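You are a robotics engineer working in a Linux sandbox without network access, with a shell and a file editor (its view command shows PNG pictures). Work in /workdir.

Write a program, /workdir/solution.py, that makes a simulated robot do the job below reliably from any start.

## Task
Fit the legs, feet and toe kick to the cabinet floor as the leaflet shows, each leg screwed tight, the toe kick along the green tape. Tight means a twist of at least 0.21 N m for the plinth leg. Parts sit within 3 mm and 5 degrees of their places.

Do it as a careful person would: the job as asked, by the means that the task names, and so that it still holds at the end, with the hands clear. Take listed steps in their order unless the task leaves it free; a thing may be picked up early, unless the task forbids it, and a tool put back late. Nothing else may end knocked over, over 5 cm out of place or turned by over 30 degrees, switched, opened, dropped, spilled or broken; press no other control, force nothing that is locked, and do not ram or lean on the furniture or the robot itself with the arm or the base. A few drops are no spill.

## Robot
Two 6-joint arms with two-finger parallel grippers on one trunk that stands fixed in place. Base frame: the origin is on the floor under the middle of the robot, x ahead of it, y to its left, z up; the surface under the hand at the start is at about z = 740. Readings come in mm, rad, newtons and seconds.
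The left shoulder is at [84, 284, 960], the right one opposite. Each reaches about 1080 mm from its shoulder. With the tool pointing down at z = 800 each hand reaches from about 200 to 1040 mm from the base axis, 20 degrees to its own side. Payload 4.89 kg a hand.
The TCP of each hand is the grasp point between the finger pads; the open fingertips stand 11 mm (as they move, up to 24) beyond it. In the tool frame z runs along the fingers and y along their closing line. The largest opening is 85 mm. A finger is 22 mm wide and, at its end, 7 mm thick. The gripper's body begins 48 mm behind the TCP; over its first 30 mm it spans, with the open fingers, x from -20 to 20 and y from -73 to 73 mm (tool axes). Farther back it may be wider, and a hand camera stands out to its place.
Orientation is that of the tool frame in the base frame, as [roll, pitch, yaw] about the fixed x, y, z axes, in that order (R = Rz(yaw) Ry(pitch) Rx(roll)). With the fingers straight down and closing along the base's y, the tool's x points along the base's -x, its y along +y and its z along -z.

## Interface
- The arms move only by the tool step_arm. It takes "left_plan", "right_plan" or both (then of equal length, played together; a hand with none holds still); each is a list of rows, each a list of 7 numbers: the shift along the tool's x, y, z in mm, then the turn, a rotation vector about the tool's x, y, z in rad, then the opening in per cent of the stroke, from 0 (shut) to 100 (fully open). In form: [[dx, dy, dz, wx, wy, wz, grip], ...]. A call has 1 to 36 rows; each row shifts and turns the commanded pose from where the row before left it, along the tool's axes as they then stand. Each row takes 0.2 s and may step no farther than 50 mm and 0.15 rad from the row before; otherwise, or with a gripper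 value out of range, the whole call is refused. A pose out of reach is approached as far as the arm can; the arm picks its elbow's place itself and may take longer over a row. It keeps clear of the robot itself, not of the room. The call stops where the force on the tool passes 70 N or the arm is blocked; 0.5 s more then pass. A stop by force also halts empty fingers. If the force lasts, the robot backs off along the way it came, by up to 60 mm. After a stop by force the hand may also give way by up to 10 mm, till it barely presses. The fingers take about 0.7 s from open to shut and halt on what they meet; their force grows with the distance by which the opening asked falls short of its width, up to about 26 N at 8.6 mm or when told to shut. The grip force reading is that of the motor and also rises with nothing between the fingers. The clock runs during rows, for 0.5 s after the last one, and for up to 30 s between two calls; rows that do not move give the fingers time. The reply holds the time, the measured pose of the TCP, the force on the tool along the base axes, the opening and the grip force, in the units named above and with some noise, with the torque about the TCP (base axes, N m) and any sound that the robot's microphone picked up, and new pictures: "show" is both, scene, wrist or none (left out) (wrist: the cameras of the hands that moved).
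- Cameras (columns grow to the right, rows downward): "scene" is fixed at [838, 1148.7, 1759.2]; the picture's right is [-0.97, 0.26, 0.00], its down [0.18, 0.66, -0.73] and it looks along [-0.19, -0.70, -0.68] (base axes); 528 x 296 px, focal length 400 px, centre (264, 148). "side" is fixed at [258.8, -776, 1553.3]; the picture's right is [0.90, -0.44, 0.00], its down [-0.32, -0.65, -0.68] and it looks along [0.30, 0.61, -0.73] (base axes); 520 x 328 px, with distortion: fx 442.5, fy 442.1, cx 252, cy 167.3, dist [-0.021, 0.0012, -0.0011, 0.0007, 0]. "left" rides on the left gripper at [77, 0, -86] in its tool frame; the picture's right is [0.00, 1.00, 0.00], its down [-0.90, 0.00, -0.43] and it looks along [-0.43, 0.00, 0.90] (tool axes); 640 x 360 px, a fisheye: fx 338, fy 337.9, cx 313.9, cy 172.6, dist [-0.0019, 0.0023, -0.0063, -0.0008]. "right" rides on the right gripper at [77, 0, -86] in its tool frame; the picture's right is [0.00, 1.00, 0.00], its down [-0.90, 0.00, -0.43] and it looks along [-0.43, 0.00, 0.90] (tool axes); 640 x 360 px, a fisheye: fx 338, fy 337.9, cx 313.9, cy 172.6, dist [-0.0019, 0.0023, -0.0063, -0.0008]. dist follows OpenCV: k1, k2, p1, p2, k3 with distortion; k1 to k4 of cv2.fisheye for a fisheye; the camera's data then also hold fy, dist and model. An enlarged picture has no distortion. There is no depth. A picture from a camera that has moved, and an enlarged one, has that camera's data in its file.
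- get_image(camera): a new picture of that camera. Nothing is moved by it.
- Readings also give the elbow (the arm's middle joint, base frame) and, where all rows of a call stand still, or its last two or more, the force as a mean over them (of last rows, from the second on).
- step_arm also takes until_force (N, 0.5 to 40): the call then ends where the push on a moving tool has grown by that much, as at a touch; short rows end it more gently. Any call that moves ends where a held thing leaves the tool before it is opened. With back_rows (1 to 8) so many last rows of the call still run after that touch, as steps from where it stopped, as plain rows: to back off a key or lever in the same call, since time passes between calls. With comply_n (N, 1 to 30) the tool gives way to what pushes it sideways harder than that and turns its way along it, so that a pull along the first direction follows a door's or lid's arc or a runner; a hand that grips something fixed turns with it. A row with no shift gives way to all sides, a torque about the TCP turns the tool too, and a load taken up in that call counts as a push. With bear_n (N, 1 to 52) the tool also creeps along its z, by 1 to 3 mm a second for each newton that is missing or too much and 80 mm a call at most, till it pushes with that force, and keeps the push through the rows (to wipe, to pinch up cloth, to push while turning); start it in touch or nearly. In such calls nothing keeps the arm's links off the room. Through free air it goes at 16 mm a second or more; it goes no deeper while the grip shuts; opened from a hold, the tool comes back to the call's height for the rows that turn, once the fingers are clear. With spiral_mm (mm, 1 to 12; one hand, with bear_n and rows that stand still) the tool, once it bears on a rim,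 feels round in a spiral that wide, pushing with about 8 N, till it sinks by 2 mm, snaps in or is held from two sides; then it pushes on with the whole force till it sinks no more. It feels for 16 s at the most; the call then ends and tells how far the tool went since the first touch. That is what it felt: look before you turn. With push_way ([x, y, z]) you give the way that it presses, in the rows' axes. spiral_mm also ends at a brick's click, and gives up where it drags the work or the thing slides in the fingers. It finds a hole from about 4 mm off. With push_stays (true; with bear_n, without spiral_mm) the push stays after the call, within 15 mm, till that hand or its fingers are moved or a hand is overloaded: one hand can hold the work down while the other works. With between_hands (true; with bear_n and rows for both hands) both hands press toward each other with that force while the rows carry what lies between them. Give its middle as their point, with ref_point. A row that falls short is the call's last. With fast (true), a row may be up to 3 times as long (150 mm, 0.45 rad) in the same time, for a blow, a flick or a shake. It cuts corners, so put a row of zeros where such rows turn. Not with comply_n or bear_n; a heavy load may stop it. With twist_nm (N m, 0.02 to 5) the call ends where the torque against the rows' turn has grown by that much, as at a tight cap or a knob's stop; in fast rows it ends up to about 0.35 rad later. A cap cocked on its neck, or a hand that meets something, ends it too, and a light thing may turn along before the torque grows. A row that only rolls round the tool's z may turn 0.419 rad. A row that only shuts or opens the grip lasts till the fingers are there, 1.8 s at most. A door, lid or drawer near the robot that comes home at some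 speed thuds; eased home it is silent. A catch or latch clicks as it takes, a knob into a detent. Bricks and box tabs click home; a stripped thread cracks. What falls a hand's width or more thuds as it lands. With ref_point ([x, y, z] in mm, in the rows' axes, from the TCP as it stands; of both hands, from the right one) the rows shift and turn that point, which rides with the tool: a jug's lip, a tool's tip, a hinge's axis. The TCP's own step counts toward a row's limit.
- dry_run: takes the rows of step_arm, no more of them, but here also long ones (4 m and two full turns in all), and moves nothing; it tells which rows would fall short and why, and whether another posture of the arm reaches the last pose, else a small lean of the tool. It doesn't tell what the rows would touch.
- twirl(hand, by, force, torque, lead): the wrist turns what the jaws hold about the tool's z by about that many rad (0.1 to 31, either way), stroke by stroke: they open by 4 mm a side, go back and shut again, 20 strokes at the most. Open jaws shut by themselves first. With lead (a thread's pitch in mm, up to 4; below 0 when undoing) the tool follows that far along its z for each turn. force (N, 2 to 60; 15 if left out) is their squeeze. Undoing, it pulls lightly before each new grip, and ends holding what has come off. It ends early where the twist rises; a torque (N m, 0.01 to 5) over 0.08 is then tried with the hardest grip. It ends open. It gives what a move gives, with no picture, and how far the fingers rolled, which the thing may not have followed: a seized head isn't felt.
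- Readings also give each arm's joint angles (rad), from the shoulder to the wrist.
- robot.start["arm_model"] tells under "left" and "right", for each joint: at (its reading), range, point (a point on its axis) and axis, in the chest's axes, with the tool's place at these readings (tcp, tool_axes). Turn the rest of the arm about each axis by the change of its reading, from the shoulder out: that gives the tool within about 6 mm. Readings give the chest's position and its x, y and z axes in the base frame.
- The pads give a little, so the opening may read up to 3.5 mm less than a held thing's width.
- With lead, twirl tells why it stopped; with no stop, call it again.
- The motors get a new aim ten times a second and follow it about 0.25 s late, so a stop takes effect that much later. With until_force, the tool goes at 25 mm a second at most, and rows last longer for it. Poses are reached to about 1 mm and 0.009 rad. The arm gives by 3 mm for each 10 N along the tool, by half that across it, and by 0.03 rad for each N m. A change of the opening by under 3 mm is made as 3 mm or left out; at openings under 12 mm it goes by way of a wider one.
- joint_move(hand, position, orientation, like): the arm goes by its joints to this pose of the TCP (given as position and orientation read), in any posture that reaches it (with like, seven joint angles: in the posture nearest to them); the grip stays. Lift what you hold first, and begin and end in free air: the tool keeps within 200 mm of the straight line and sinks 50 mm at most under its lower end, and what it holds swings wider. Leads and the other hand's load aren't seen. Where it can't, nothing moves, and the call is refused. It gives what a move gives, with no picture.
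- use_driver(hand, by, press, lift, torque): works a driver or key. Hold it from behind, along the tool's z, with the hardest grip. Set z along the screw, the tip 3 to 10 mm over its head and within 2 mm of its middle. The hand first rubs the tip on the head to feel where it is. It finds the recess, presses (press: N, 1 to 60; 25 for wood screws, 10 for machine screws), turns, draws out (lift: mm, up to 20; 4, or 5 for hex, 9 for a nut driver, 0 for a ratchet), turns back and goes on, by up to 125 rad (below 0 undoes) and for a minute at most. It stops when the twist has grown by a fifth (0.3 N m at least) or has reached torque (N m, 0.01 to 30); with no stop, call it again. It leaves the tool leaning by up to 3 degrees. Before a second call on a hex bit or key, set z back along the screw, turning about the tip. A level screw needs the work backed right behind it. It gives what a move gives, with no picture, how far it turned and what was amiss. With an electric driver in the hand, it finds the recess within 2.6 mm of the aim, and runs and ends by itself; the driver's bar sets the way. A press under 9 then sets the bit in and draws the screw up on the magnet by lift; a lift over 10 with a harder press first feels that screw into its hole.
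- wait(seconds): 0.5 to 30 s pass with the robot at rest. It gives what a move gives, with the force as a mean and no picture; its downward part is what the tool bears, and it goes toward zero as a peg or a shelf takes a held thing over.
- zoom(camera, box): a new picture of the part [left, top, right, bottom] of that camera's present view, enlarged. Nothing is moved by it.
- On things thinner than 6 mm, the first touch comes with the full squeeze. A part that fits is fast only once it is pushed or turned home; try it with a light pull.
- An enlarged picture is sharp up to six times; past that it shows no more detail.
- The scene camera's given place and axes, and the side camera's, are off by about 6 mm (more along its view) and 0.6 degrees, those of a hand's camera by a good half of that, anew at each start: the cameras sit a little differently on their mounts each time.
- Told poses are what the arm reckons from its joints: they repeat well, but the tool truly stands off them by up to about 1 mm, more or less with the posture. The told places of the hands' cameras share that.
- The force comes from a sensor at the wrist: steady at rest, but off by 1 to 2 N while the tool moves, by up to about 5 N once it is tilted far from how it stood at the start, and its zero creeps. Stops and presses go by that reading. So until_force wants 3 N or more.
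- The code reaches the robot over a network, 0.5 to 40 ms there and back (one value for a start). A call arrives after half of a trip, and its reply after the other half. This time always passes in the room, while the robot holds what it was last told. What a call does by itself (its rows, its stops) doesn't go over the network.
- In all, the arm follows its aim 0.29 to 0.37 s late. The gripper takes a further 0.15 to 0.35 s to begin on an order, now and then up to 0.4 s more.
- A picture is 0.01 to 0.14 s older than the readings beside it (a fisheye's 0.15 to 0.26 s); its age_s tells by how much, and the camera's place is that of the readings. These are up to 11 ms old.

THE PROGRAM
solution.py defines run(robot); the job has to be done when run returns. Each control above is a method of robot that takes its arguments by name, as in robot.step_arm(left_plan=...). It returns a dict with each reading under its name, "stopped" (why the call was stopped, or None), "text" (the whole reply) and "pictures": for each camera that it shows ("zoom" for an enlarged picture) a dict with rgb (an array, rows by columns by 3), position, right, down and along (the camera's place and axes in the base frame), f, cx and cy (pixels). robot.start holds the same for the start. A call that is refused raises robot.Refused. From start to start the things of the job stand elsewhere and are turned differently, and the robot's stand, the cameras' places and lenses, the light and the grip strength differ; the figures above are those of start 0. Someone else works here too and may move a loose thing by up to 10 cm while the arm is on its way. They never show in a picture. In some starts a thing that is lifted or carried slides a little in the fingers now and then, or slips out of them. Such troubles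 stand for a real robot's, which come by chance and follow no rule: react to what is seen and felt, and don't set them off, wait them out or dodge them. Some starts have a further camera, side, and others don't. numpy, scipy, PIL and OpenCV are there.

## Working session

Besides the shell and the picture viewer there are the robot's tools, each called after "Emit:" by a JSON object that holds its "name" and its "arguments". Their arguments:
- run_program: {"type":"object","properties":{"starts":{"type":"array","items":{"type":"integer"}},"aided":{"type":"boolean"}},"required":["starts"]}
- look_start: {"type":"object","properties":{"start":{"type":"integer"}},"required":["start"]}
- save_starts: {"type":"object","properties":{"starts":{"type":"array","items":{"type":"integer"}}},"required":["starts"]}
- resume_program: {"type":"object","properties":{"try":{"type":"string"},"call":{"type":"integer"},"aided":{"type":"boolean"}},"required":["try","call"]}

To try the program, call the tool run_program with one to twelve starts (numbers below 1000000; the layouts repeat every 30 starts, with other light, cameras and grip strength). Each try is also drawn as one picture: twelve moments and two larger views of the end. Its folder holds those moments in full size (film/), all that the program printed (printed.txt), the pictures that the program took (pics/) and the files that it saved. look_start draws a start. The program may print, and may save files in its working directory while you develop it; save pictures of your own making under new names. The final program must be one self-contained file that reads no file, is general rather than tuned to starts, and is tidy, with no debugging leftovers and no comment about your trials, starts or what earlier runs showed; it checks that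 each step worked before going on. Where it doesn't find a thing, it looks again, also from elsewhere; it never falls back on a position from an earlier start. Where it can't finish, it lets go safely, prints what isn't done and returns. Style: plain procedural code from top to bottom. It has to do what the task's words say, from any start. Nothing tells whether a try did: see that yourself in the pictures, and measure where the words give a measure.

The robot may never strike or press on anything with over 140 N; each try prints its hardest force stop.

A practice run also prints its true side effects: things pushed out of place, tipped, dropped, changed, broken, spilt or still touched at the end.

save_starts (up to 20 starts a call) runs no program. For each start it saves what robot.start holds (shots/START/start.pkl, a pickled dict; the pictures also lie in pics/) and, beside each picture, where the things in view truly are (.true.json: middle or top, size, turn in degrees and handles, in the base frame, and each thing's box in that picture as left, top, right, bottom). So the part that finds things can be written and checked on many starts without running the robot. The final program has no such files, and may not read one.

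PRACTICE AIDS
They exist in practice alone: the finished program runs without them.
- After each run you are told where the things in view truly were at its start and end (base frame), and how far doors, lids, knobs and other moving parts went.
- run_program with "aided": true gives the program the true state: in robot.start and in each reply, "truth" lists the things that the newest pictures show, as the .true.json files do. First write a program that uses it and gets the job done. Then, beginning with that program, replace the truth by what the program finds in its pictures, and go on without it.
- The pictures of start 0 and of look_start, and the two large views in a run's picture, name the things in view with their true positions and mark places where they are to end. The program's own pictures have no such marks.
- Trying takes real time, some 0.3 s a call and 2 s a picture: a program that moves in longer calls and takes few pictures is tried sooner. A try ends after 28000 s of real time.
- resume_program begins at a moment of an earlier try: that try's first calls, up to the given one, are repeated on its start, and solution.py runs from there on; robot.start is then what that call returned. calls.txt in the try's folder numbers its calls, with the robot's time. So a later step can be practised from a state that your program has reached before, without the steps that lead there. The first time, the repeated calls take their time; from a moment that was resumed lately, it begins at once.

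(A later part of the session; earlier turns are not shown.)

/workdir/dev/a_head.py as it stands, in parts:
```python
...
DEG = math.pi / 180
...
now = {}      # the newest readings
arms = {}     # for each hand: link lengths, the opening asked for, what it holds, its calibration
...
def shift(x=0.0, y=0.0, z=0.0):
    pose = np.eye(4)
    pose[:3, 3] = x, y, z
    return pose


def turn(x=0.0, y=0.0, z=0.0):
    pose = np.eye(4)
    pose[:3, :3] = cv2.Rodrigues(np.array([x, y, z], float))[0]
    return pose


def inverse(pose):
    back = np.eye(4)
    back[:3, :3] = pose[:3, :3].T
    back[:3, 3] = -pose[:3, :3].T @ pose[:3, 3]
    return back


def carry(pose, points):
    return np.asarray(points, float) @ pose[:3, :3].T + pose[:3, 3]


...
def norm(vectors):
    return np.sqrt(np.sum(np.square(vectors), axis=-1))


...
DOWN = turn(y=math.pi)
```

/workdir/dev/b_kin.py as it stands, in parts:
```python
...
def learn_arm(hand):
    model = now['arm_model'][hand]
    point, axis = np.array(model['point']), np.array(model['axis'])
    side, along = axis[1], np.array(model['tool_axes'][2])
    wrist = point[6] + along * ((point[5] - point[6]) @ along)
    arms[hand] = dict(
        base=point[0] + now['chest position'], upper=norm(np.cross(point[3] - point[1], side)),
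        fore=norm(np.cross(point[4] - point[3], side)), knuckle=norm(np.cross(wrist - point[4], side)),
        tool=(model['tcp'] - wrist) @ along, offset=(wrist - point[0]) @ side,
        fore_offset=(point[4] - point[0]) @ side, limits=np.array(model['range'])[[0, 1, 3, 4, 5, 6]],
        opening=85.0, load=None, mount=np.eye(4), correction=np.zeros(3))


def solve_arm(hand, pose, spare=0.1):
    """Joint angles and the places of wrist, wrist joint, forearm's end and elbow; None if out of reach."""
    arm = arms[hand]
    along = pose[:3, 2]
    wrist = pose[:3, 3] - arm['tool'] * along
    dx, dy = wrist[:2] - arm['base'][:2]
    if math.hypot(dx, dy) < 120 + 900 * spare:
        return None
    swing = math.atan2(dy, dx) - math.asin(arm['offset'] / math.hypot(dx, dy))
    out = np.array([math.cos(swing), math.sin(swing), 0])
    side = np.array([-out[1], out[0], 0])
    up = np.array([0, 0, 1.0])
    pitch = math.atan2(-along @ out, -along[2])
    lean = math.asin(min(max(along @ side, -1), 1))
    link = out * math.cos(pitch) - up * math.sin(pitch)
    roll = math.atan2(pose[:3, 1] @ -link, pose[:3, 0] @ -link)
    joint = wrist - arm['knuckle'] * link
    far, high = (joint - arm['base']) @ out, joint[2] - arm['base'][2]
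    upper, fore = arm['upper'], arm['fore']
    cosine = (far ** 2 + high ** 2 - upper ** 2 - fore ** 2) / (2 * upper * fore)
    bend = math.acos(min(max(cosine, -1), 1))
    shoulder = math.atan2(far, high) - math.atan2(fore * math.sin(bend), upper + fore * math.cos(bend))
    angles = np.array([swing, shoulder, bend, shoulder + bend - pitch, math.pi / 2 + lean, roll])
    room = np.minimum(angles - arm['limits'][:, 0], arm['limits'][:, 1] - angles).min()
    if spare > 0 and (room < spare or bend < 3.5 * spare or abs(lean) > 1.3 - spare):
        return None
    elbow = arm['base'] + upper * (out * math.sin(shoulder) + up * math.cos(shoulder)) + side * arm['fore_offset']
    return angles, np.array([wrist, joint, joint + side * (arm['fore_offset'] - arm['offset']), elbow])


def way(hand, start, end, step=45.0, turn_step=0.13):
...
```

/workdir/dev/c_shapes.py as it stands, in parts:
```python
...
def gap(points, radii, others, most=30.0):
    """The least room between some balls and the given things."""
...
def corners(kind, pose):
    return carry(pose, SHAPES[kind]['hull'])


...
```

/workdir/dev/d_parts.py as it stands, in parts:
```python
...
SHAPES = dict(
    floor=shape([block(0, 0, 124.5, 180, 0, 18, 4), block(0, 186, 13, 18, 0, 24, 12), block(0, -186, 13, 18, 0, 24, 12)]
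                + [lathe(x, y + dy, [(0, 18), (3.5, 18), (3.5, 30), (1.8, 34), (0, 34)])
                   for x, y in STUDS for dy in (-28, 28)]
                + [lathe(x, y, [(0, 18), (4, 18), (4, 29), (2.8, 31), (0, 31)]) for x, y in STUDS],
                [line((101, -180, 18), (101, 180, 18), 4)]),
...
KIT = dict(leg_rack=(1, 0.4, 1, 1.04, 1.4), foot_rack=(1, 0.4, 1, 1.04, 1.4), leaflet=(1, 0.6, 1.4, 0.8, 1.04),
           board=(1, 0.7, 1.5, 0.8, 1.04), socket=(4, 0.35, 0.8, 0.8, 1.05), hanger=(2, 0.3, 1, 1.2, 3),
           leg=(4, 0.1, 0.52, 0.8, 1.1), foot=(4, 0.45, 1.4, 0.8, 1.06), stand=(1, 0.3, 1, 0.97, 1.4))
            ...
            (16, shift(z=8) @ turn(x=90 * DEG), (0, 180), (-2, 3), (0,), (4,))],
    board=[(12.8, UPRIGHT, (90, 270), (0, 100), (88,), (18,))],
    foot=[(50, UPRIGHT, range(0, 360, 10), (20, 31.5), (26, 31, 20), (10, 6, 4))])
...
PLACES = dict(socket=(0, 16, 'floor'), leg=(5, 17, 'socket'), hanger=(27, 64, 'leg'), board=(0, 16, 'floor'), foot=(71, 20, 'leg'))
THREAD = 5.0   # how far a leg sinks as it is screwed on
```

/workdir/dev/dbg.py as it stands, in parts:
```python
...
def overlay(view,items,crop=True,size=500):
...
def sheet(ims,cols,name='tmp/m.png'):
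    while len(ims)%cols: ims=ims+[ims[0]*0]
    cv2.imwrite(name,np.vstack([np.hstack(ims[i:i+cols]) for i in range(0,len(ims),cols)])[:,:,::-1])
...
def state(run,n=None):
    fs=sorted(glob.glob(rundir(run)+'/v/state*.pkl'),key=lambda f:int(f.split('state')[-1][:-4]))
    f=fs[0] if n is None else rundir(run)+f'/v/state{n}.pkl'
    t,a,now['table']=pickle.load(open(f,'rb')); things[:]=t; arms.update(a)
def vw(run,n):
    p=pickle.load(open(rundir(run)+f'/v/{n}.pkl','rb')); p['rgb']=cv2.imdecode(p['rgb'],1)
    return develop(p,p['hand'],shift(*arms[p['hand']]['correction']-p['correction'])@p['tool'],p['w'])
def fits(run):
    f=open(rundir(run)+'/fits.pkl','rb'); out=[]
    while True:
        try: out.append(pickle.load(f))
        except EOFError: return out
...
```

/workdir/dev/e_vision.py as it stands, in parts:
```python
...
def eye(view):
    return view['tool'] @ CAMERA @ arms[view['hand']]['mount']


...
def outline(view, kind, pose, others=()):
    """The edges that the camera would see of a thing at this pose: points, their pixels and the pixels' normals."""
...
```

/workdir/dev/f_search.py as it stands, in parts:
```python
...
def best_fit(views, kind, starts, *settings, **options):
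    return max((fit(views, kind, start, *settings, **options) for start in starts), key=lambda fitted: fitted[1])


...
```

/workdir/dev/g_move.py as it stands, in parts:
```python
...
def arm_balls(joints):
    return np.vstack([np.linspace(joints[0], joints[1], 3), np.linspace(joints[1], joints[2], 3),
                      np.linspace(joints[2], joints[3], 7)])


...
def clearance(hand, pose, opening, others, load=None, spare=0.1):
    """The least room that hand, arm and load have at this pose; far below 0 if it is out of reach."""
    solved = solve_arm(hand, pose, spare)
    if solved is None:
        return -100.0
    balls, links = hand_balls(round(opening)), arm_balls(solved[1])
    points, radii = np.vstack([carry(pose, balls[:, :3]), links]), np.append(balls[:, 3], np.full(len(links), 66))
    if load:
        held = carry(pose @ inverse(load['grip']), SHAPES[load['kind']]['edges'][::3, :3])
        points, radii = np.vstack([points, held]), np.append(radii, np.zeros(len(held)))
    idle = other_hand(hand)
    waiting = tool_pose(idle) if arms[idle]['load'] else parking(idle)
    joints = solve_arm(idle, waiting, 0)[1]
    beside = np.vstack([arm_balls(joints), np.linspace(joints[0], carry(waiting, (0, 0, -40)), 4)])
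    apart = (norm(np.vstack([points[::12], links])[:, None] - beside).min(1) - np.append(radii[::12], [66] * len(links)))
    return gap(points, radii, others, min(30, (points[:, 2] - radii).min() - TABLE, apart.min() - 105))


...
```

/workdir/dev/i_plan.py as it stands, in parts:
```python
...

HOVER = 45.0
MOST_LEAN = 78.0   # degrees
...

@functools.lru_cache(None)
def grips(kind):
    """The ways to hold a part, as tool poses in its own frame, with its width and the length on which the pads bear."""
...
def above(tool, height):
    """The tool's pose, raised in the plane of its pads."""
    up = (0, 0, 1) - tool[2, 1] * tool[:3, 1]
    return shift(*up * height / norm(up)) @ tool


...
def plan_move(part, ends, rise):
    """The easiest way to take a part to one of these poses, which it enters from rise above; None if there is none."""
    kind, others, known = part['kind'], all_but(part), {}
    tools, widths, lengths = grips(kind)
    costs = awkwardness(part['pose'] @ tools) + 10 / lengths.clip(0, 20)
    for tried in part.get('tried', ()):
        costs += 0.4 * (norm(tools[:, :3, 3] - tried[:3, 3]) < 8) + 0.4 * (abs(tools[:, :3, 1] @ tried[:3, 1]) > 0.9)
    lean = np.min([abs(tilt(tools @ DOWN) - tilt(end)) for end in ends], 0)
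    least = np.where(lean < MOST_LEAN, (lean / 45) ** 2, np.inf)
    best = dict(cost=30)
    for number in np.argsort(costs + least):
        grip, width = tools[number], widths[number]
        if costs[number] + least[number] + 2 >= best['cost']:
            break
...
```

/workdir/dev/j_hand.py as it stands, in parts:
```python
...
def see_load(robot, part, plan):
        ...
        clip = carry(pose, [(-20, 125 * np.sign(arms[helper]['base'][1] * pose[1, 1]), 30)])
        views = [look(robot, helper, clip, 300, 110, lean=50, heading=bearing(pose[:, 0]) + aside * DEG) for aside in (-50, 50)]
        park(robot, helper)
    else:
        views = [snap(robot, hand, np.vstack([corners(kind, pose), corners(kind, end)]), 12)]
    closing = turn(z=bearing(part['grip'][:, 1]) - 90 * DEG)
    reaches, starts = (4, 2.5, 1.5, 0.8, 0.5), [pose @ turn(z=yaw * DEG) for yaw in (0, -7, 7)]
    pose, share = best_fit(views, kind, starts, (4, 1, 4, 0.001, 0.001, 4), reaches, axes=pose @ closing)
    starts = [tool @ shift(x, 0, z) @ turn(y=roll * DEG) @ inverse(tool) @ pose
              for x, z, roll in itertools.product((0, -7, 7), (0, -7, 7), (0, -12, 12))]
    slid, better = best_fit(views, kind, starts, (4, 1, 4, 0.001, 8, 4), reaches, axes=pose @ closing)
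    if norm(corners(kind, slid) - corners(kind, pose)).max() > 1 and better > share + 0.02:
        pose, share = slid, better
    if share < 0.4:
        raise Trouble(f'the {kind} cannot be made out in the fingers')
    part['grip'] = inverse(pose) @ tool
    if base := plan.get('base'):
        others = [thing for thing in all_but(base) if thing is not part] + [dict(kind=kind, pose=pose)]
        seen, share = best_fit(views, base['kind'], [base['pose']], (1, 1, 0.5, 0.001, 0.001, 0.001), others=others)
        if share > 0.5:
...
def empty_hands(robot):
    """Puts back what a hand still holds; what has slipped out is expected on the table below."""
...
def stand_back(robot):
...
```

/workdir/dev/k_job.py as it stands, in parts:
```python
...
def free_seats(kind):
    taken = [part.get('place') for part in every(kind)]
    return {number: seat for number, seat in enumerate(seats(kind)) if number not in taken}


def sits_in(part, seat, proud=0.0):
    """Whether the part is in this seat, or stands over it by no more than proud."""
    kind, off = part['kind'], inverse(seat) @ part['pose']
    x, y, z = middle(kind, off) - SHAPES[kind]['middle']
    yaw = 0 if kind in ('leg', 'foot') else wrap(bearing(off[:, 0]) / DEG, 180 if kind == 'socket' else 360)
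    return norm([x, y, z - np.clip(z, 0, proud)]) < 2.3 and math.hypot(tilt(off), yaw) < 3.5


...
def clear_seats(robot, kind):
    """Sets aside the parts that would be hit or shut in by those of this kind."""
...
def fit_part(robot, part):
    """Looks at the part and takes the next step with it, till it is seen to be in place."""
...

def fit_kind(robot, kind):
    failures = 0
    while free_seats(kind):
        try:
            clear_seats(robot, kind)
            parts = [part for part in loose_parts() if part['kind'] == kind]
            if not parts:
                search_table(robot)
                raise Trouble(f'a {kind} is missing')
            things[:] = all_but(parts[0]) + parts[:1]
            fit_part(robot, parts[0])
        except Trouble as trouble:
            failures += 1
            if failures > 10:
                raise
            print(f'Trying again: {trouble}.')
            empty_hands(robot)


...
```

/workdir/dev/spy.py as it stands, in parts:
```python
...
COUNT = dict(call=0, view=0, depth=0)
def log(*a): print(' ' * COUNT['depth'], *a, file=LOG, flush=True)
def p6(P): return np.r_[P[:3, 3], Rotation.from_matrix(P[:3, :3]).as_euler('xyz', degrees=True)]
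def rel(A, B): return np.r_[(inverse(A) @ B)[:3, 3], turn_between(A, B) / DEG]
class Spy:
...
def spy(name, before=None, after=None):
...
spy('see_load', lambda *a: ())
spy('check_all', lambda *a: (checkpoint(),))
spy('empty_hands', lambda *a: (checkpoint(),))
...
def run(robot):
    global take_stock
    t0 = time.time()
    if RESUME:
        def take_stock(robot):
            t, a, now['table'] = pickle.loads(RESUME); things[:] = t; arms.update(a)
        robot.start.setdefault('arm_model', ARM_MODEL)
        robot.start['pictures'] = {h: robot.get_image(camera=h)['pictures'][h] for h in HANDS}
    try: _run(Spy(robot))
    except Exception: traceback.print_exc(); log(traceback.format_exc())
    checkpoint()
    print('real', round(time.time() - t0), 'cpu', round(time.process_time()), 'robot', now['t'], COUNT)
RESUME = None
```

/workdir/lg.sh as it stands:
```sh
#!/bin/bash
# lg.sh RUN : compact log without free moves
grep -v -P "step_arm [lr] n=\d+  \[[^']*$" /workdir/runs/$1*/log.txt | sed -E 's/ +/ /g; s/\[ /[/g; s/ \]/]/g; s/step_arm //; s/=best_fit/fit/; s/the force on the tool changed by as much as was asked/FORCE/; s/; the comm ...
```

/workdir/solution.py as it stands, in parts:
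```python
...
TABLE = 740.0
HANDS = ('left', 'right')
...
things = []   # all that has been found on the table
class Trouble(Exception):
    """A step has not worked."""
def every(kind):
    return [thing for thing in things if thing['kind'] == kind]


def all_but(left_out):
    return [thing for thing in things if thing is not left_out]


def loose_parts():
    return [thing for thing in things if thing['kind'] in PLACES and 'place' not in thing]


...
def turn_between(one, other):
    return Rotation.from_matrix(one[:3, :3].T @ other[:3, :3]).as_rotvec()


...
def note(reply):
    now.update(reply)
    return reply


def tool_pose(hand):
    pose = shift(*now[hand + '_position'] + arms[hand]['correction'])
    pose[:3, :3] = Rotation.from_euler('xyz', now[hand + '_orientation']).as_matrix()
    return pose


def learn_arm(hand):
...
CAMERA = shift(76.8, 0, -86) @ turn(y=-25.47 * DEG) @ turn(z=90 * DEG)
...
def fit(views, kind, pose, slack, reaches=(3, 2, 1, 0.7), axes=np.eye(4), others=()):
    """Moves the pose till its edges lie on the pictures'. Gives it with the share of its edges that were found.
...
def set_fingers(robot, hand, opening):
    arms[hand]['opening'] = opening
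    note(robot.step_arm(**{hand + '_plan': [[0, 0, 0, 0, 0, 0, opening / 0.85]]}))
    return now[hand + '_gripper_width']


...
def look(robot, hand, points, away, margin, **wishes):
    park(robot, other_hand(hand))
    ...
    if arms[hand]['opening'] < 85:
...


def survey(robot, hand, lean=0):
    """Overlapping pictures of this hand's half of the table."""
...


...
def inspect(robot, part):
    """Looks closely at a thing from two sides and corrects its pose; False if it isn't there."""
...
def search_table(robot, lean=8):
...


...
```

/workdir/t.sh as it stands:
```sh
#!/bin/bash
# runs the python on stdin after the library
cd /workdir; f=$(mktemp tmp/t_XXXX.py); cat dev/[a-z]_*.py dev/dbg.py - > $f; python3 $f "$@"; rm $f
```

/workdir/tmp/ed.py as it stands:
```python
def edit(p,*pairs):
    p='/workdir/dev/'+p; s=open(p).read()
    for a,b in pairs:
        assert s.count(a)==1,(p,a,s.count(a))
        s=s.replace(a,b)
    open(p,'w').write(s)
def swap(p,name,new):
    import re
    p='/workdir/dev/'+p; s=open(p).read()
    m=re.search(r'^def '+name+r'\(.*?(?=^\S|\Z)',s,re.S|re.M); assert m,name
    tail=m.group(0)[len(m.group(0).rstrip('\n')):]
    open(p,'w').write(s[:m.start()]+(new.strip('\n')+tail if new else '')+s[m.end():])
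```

```bash
cd /workdir; export OMP_NUM_THREADS=1; PYTHONPATH=tmp python3 - <<'E'
from ed import *
edit('b_kin.py',("""        fore_offset=(point[4] - point[0]) @ side, limits=np.array(model['range'])[[0, 1, 3, 4, 5, 6]],
        opening=85.0, load=None, mount=np.eye(4), correction=np.zeros(3))
""","""        upper_offset=(point[1] - point[0]) @ side, fore_offset=(point[4] - point[0]) @ side,
        limits=np.array(model['range'])[[0, 1, 3, 4, 5, 6]],
        opening=85.0, load=None, mount=np.eye(4), correction=np.zeros(3))
"""),
("""    \"\"\"Joint angles and the places of wrist, wrist joint, forearm's end and elbow; None if out of reach.\"\"\"""",
"""    \"\"\"Joint angles, and the corners of the arm from wrist to shoulder; None if the pose is out of reach.\"\"\""""),
("""    elbow = arm['base'] + upper * (out * math.sin(shoulder) + up * math.cos(shoulder)) + side * arm['fore_offset']
    return angles, np.array([wrist, joint, joint + side * (arm['fore_offset'] - arm['offset']), elbow])
""","""    elbow = arm['base'] + upper * (out * math.sin(shoulder) + up * math.cos(shoulder))
    offsets = 0, 0, arm['fore_offset'] - arm['offset'], arm['fore_offset'], arm['upper_offset'], arm['upper_offset']
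    return angles, np.array([wrist, joint, joint, elbow, elbow, arm['base']]) + np.outer(offsets, side)
"""))
edit('g_move.py',("""                      np.linspace(joints[2], joints[3], 7)])""","""                      np.linspace(joints[2], joints[3], 7), np.linspace(joints[4], joints[5], 7)])"""))
edit('spy.py',("""'robot', now['t'], COUNT)""","""'MB', __import__('resource').getrusage(0).ru_maxrss // 1024)"""))
edit('dbg.py',("things[:]=t; arms.update(a)","things[:]=t; [arms[h].update(a[h]) for h in a]"))
edit('spy.py',("things[:] = t; arms.update(a)","things[:] = t; [arms[h].update(a[h]) for h in a]"))
E
cat tmp/d1.py; (cat tmp/d1.py; echo; echo "print(__import__('resource').getrusage(0).ru_maxrss // 1024)") | ./t.sh 3 | tail -5;  echo "print(__import__('resource').getrusage(0).ru_maxrss // 1024)" | ./t.sh
```

```text
def inspect(robot,part,hand=None):
    ok=miss_of(T,part['kind'],part['pose'])<8; print('[insp',part['kind'],ok,end='] '); return ok
for k in map(int,sys.argv[1:]):
    V,T=scene(k); t0=time.time(); F=things[0]['pose']; print(k,end=' ')
    find_fixtures(None,V); find_parts(None,V)
    print({k:missing(k) for k in KIT if missing(k)},[(t['kind'],round(m,1)) for t in things if (m:=miss_of(T,t['kind'],t['pose']))>3.2],p6(inverse(F)@things[1]['pose'])[[0,1,5]].round(),round(time.time()-t0),flush=True)
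    pickle.dump(things,open(f'tmp/things{k}.pkl','wb'))
3 [insp board True] [insp leg True] [insp leg True] [insp leg True] [insp leg True] {} [] [236.  -4.  -3.] 50
394
88
```

```bash
cd /workdir; export OMP_NUM_THREADS=1; PYTHONPATH=tmp python3 - <<'E'
from ed import *
edit('j_hand.py',("""    starts = [tool @ shift(x, 0, z) @ turn(y=roll * DEG) @ inverse(tool) @ pose
              for x, z, roll in itertools.product((0, -7, 7), (0, -7, 7), (0, -12, 12))]
""","""    starts = [above(tool, -sag) @ shift(aside) @ turn(y=swing / SHAPES[kind]['half'].max()) @ inverse(tool) @ pose
              for sag, aside, swing in itertools.product(range(0, 29, 7), (0, -6, 6), (0, -8, 8, -16, 16))]
"""))
edit('i_plan.py',("HOVER = 45.0","HOVER = 55.0"))
edit('d_parts.py',("(0, 100), (88,), (18,))]","(0, 100), (72,), (20, 10))]"))
edit('g_move.py',("""        points, radii = np.vstack([points, held]), np.append(radii, np.zeros(len(held)))
""","""        held = np.vstack([held, held - (0, 0, 12)])   # it may sag in the fingers
        points, radii = np.vstack([points, held]), np.append(radii, np.zeros(len(held)))
"""))
E
./t.sh <<'E'
for run in ['019_start125','019_start120','020_start130','020_start133','020_start154']:
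    state(run); F=fits(run)
    for f0,f in zip(F,F[1:]):
        if len(f['starts'])==27:
            kind=f['kind']; V=[vw(run,k) for k in f['views']]; pose=f0['pose']
            tool=V[0]['tool'] if kind!='board' else f0['starts'][0]@shift(z=94)@turn(z=90*DEG)@DOWN
            t0=time.time()
            starts = [above(tool, -sag) @ shift(aside) @ turn(y=swing / SHAPES[kind]['half'].max()) @ inverse(tool) @ pose
              for sag, aside, swing in itertools.product(range(0, 29, 7), (0, -6, 6), (0, -8, 8, -16, 16))]
            P,s=best_fit(V,kind,starts,*f['a'],**f['k'])
            d=norm(corners(kind,P)-corners(kind,pose)).max()
            if s>f0['share']+0.02 and d>1 or f['share']>s+0.02: print(run,kind,f['views'],f"{f0['share']:.2f} {f['share']:.2f} {s:.2f} d {d:.1f}",rel(f['pose'],P),f'{time.time()-t0:.1f}s')
E
```

```text
019_start125 leg [67] 0.91 0.96 0.95 d 1.7 [ 0.  0.  0.  0. -0.  0.] 0.7s
019_start125 leg [83] 0.96 0.98 0.99 d 27.8 [ 26.48   3.61   4.09   2.57 -18.42  -0.1 ] 0.7s
019_start125 leg [101] 0.36 0.59 0.91 d 28.4 [-17.37  -0.91 -23.29  -1.37  13.32   0.68] 0.7s
019_start125 leg [102] 0.60 0.97 0.93 d 21.9 [ 16.12   4.28  -1.57   3.   -10.84  -1.03] 0.6s
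019_start125 board [131, 132] 0.65 0.64 0.70 d 2.3 [ 0.55  0.23 -0.77  0.22 -0.    0.16] 2.5s
019_start120 socket [45] 0.89 0.88 0.85 d 0.7 [-0.05 -0.07 -0.05 -0.15  0.06  0.07] 0.9s
019_start120 hanger [102] 0.71 0.92 0.93 d 2.7 [ 0.01  0.01  0.    0.04  0.03 -0.03] 0.8s
019_start120 foot [152] 0.80 0.85 0.82 d 0.9 [ 0.93  0.53  0.17 -1.49  0.32  0.02] 0.8s
020_start130 leg [67] 0.87 0.94 0.95 d 19.3 [ 17.02   3.54   0.93   2.37 -11.62   0.51] 0.7s
020_start130 leg [105] 0.52 0.95 0.94 d 4.5 [-0.28 -0.04  0.45  0.02 -0.12 -0.02] 0.8s
020_start130 foot [140] 0.91 0.93 0.91 d 0.4 [-0.25  0.83  0.42  1.33 -0.   -0.1 ] 0.8s
020_start133 board [111, 112] 0.18 0.23 0.64 d 22.1 [  0.47  -0.57 -12.99  -0.5   -0.     0.1 ] 2.5s
020_start154 leg [77] 0.91 0.96 0.93 d 0.5 [-0.06 -0.09  0.02 -0.16  0.49 -0.04] 0.7s
```

```bash
cd /workdir; export OMP_NUM_THREADS=1; ./t.sh <<'E'
ims=[]
for run,n in [('019_start125',83),('019_start125',101),('019_start125',102),('020_start130',67)]:
    state(run); F=fits(run)
    for f0,f in zip(F,F[1:]):
        if len(f['starts'])==27 and f['views']==[n]:
            kind=f['kind']; V=[vw(run,k) for k in f['views']]; pose=f0['pose']
            tool=V[0]['tool']
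            starts = [above(tool, -sag) @ shift(aside) @ turn(y=swing / SHAPES[kind]['half'].max()) @ inverse(tool) @ pose
              for sag, aside, swing in itertools.product(range(0, 29, 7), (0, -6, 6), (0, -8, 8, -16, 16))]
            P,s=best_fit(V,kind,starts,*f['a'],**f['k'])
            ims.append([overlay(V[0],[(kind,Q)],crop=False,size=400) for Q in (pose,f['pose'],P)])
            print([len(outline(V[0],kind,Q)[0]) for Q in (pose,f['pose'],P)])
sheet([i[k] for k in range(3) for i in ims],4)
E
./lg.sh 019_start125 200 | grep -A9 "fit leg \[101\]" | head -12
```

```text
[124, 123, 102]
[117, 78, 122]
[77, 98, 101]
[122, 117, 103]
 fit leg [101] 0.36 [627.2 45. 808.7 0.1 -0.1 82.6] moved [0.1 -0.6 -0.6] 7.0 true [-0.2 -1.9 -28.7 3.]
 fit leg [101] 0.59 [627.2 51.9 807.6 1.5 -12.2 82.] moved [-0.2 -2.2 -2.2] 12.2 true [-0.1 0.3 -26.6 3.]
 fit socket [101] 0.36 [627.6 44.5 757.9 0. 0. 89.9] moved [-0.7 -0.1 -0.] 0.0 true [-0.6 0.5 -0.4 0.]
 #340 t=1170 (3) l n=15 {'until_force': 5} [629.2 36.6 849.2] F [2.1 1.7 0.4] w 30.8 ["stopped in row 4 (left hand): FORCE; the commanded pose now lies on the row's line, as far along as the tool got"
 #341 t=1187 (38) l n=6 {'bear_n': 6, 'spiral_mm': 4, 'push_way': [-0.5371039212546371, 0.003030454554937556, 0.8435106366360079]} [629.1 37.1 849.1] F [-9.6 -12.4 4.1] w 30.8 ['the left tool went sin
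 see_load
 fit leg [102] 0.60 [632.3 49. 806.8 -0.2 1.1 81.6] moved [-0. 0. -0.1] 7.0 true [-0.3 -0.8 -20.7 3.]
 fit leg [102] 0.97 [633.4 32.7 790.6 -3.2 12.9 82.4] moved [0. -7.3 -17.3] 12.3 true [-0.3 6.4 -3.4 3.]
 fit socket [102] 0.73 [628.2 45.3 758. 0. -0. 89.9] moved [-0.1 0.7 0.] 0.0 true [-0.2 -0.3 -0.5 0.]
 #345 t=1192 (3) l n=15 {'until_force': 5} [630.4 37.1 863.4] F [0.6 -1.2 -0.7] w 30.8 ["stopped in row 5 (left hand): FORCE; the commanded pose now lies on the row's line, as far along as the tool go
 #346 t=1209 (41) l n=6 {'bear_n': 6, 'spiral_mm': 4, 'push_way': [-0.7046998387701808, 0.011062626100047712, 0.7094193086891928]} [630.4 34.3 862.4] F [1.8 -0.3 7.8] w 30.8 ['the left tool went since
```

View /workdir/tmp/m.png

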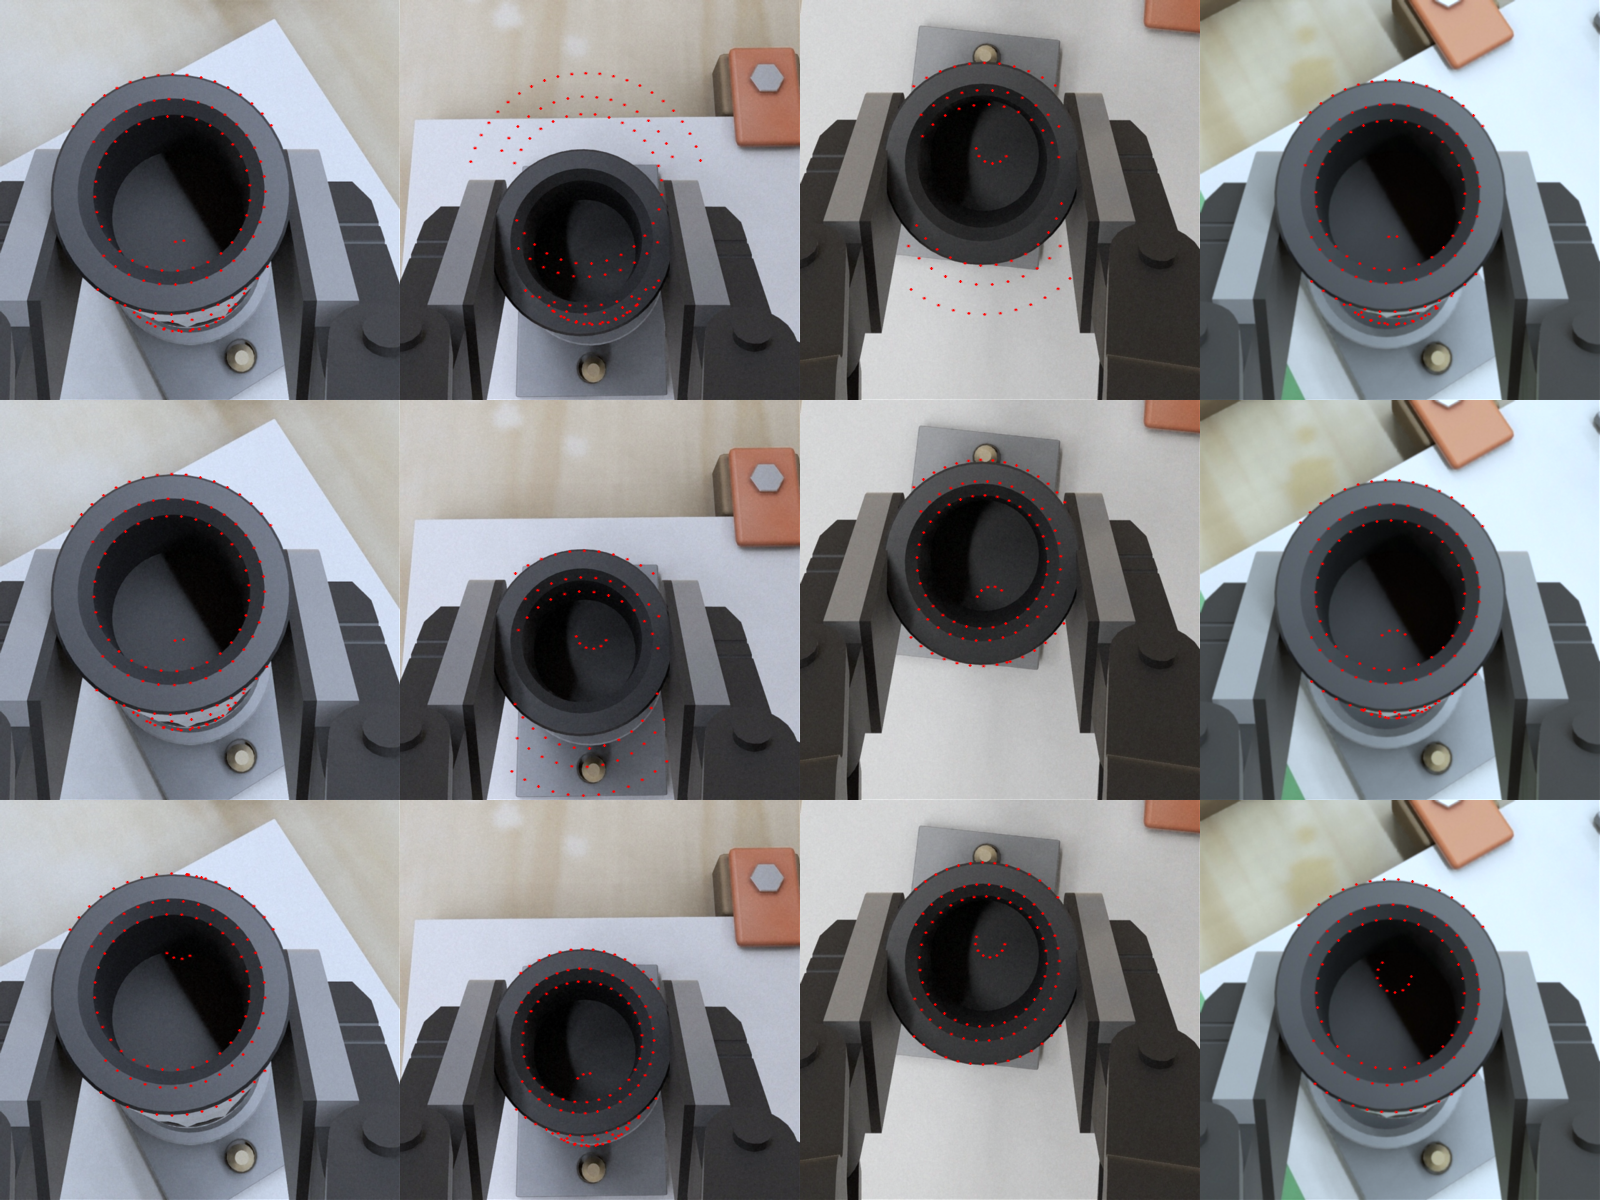

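```bash
cd /workdir; export OMP_NUM_THREADS=1; ./t.sh <<'E'
import os
ims=[]
for d in sorted(glob.glob('runs/019*')+glob.glob('runs/020*')):
    run=os.path.basename(d)
    if not glob.glob(d+'/v/state*'): continue
    state(run); F=fits(run); out=[]
    for f0,f in zip(F,F[1:]):
        if len(f['starts'])==27 and f['kind']=='leg':
            v=vw(run,f['views'][0]); c=carry(inverse(f0['starts'][0]),eye(v)[:3,3])-(0,0,43)
            a=round(math.acos(c[2]/norm(c))/DEG); out.append(a)
            if a>22 and len(ims)<8 and (a>60 or len(ims)%3==0): ims.append(overlay(v,[('leg',f['pose'])],crop=False,size=400)); print(' ',f['views'],a,round(f0['share'],2),round(f['share'],2),rel(f0['pose'],f['pose']))
    print(run,out)
sheet(ims,4)
E
```

```text
  [71] 72 0.87 0.9 [ 0.18  0.09 -0.03  0.17 -0.5   0.06]
  [79] 96 0.87 0.87 [ 1.11 -0.1   0.02 -0.   -0.75 -0.17]
  [87] 95 0.86 0.87 [-0.03  0.12 -0.02  0.   -0.21  0.02]
019_start120 [10, 72, 96, 95]
  [69] 81 0.8 0.84 [-0.91  0.38  0.04  1.15  2.2  -0.  ]
  [77] 81 0.8 0.84 [ 0.92  0.29  0.24  1.39 -4.19  0.95]
019_start121 [9, 81, 81, 32]
  [63] 80 0.89 0.88 [-0.88 -0.26 -0.02  0.   -0.02 -0.05]
  [82] 95 0.88 0.89 [-0.43  0.04  0.02  0.06  0.51 -0.07]
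019_start122 [80, 10, 95, 40]
  [81] 81 0.89 0.91 [-0.17 -0.02  0.02  0.04 -0.01  0.02]
019_start123 [6, 7, 81, 39]
019_start124 [83, 75, 39]
019_start125 [9, 88, 8, 9, 4, 6]
020_start127 [81, 8, 9, 118, 72]
020_start128 [8, 81, 81, 126, 81]
020_start130 [8, 6, 9, 40]
020_start131 [9, 88, 21, 32]
020_start133 [39, 25, 147, 81, 24]
020_start151 [9, 80, 41, 21]
020_start154 [35, 20, 83, 7]
```

```bash
cd /workdir; for r in runs/019_start12? runs/020_start1{27,28,30,31,33,51,54}; do echo -n "$(basename $r): "; awk '/put_down /&&!/TROUBLE/{printf " %s", substr($2,1,1)} /spiral_mm/{printf "*"} /TROUBLE fit_part/{printf "!"}' $r/log.txt; echo; done
```

```text
019_start120:  s s s s l l l l f h! h! h f b f f f! f! f
019_start121:  s s s s l l l l!!!!!!!!!!!
019_start122:  s s s s l! l l! l h h b b b b b b! b b b b b!! b b b b b b! b b b!! b b b b b b! b b b b b! b b b b b* b! b b b b b b! b b b b b b!
019_start123:  s s s s l l l l h h f f b f f f f
019_start124:  s s s s!! l l!!! l!!!!!!
019_start125:  s s s s l l l* l!! l*** h h f f b f f f f
020_start127:  s s s!! s l l l l l h h b f f f f
020_start128:  s s s s l l l l l h h f b f f f f
020_start130:  s s s s l l! l!! l! l l h h!! h b f f f f
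020_start131:  s s s s l l l l h h f f b f f f f
020_start133:  s s s s l l l l l h h b! b f f f f
020_start151:  s s s! s! s l l l l!! l h h f b f f f f
020_start154:  s s s s l l l l h h b f f! f f! f! f
```

View /workdir/tmp/m.png

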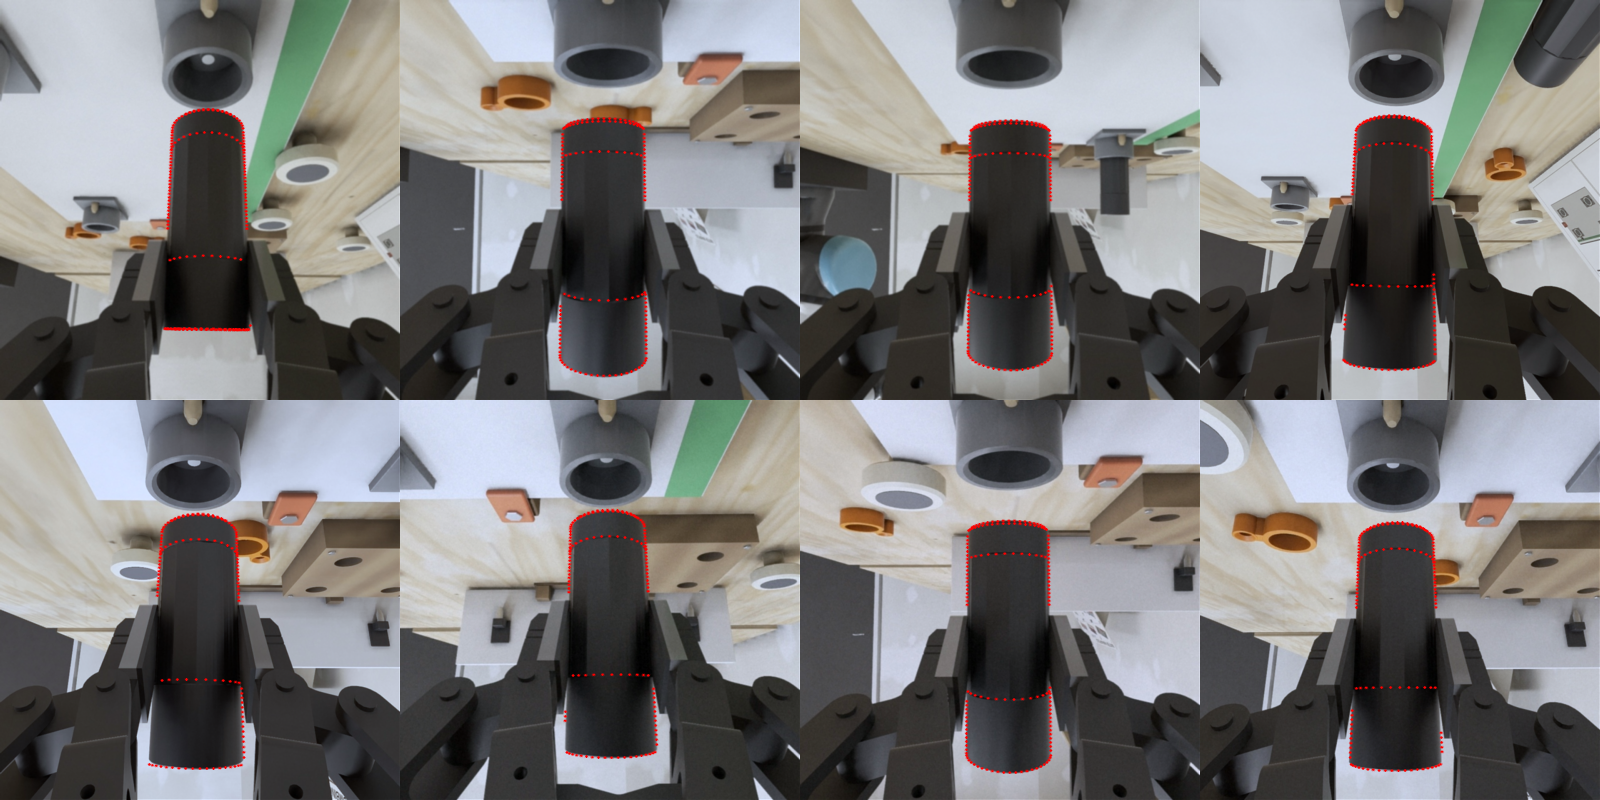

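```bash
cd /workdir; export OMP_NUM_THREADS=1; PYTHONPATH=tmp python3 - <<'E'
from ed import *
swap('f_search.py','best_fit','''def best_fit(views, kind, starts, *settings, doubt=0.0, **options):
    """The best of the fits from these starts; each mm away from the first start counts against a fit by doubt."""
    fits = [fit(views, kind, start, *settings, **options) for start in starts]
    return max(fits, key=lambda fitted: fitted[1] - doubt * strayed(kind, fitted[0], starts[0]))
''')
edit('c_shapes.py',("""@functools.lru_cache(None)
def core(""","""def strayed(kind, pose, other):
    return norm(corners(kind, pose) - corners(kind, other)).max()


@functools.lru_cache(None)
def core("""))
edit('j_hand.py',("""(4, 1, 4, 0.001, 8, 4), reaches, axes=pose @ closing)
    if norm(corners(kind, slid) - corners(kind, pose)).max() > 1 and""","""(4, 1, 4, 0.001, 8, 4), reaches, axes=pose @ closing, doubt=0.006)
    if strayed(kind, slid, pose) > 1 and"""))
edit('i_plan.py',("""    for tried in part.get""","""    if kind == 'leg':   # seen end on, it wouldn't show how it sits in the fingers
        cameras = (tools @ CAMERA)[:, :3, 3] - SHAPES[kind]['middle']
        costs += 3 * (abs(cameras[:, 2]) > 0.87 * norm(cameras))
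    for tried in part.get"""))
s=open('/workdir/dev/k_job.py').read()
s=s[:s.index('def fit_kind')]+'''def next_kind():
    return next((kind for kind in PLACES if free_seats(kind)), None)


def fit_next(robot, kind):
    """Fits one part of this kind; if that fails, another one has its turn first."""
    clear_seats(robot, kind)
    parts = [part for part in loose_parts() if part['kind'] == kind]
    if not parts:
        search_table(robot)
        raise Trouble(f'a {kind} is missing')
    things[:] = all_but(parts[0]) + parts[:1]
    fit_part(robot, parts[0])


def check_fitted(robot):
    """Looks again at the fitted parts that nothing holds down; one that has left its place counts as loose."""
    for part in [thing for thing in things if 'place' in thing]:
        locks = [other for other in every(LOCKED_BY.get(part['kind'])) if 'place' in other]
        if gap(corners(part['kind'], part['pose']), 0, locks) > 10:
            if not (inspect(robot, part) and sits_in(part, part['seat'])):
                del part['place']


def assemble(robot):
    for attempt in range(24):
        try:
            if any(arms[hand]['load'] for hand in HANDS):
                empty_hands(robot)
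                check_fitted(robot)
            while next_kind():
                fit_next(robot, next_kind())
            check_fitted(robot)
            if not next_kind():
                return
        except (Trouble, robot.Refused) as trouble:
            print(f'Setback: {trouble}.')


def run(robot):
    note(robot.start)
    for hand in HANDS:
        learn_arm(hand)
    try:
        take_stock(robot)
        assemble(robot)
    except (Trouble, robot.Refused) as trouble:
        print(f'Giving up: {trouble}.')
    stand_back(robot)
    undone = {kind: KIT[kind][0] - sum('place' in part for part in every(kind)) for kind in PLACES}
    if any(undone.values()):
        print('Not fitted:', ', '.join(f'{count} x {kind}' for kind, count in undone.items() if count))
    else:
        print('All parts are fitted, and the legs are tight.')
'''
open('/workdir/dev/k_job.py','w').write(s)
edit('d_parts.py',("THREAD = 5.0","LOCKED_BY = dict(socket='leg', leg='leg', hanger='board')\nTHREAD = 5.0"))
edit('spy.py',("spy('check_all'","spy('check_fitted'"),("RESUME = None\n","""RESUME = None
DROPS = {}
_follow = follow
RNG = np.random.default_rng()
def follow(robot, hand, poses, **options):
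    load = arms[hand]['load']
    if load and not options and len(poses) > 11 and not load.get('dropped') and RNG.random() < DROPS.get(load['kind'], 0) and COUNT.get('drop' + load['kind'], 0) < DROPS['most']:
        k = int(RNG.integers(0, len(poses) - 8)); load['dropped'] = True
        COUNT['drop' + load['kind']] = COUNT.get('drop' + load['kind'], 0) + 1
        rows, before = [], tool_pose(hand)
        for i, pose in enumerate(poses[:min(k + 4, 36)]):
            rows.append([round(float(v), 5) for v in [*(inverse(before) @ pose)[:3, 3], *turn_between(before, pose), (now[hand + '_gripper_width'] + 5) / 0.85 * (i >= min(k, 32))]]); before = pose
        log('DROP', load['kind'], k, len(poses), p6(poses[k]))
        note(robot.step_arm(**{hand + '_plan': rows})); set_fingers(robot, hand, 0)
        return dict(stopped='test drop of ' + load['kind'])
    return _follow(robot, hand, poses, **options)
"""))
E
./mk.sh; cat >> solution.py <<'E'
DROPS = dict(board=1, most=1)
def assemble(robot):
    try: fit_next(robot, 'board')
    except Trouble as e: print(e)
    spot = tool_pose('right' if arms['right']['load'] else 'left')[:3, 3].copy(); spot[2] = TABLE
    empty_hands(robot)
    for hand in HANDS: survey(robot, hand, 8)
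    look(robot, 'right', [spot], 450, 300, lean=30, heading=0)
    print([t for t in now['truth'] if 'board' in t['name']])
E
```

```text
(no output)
```

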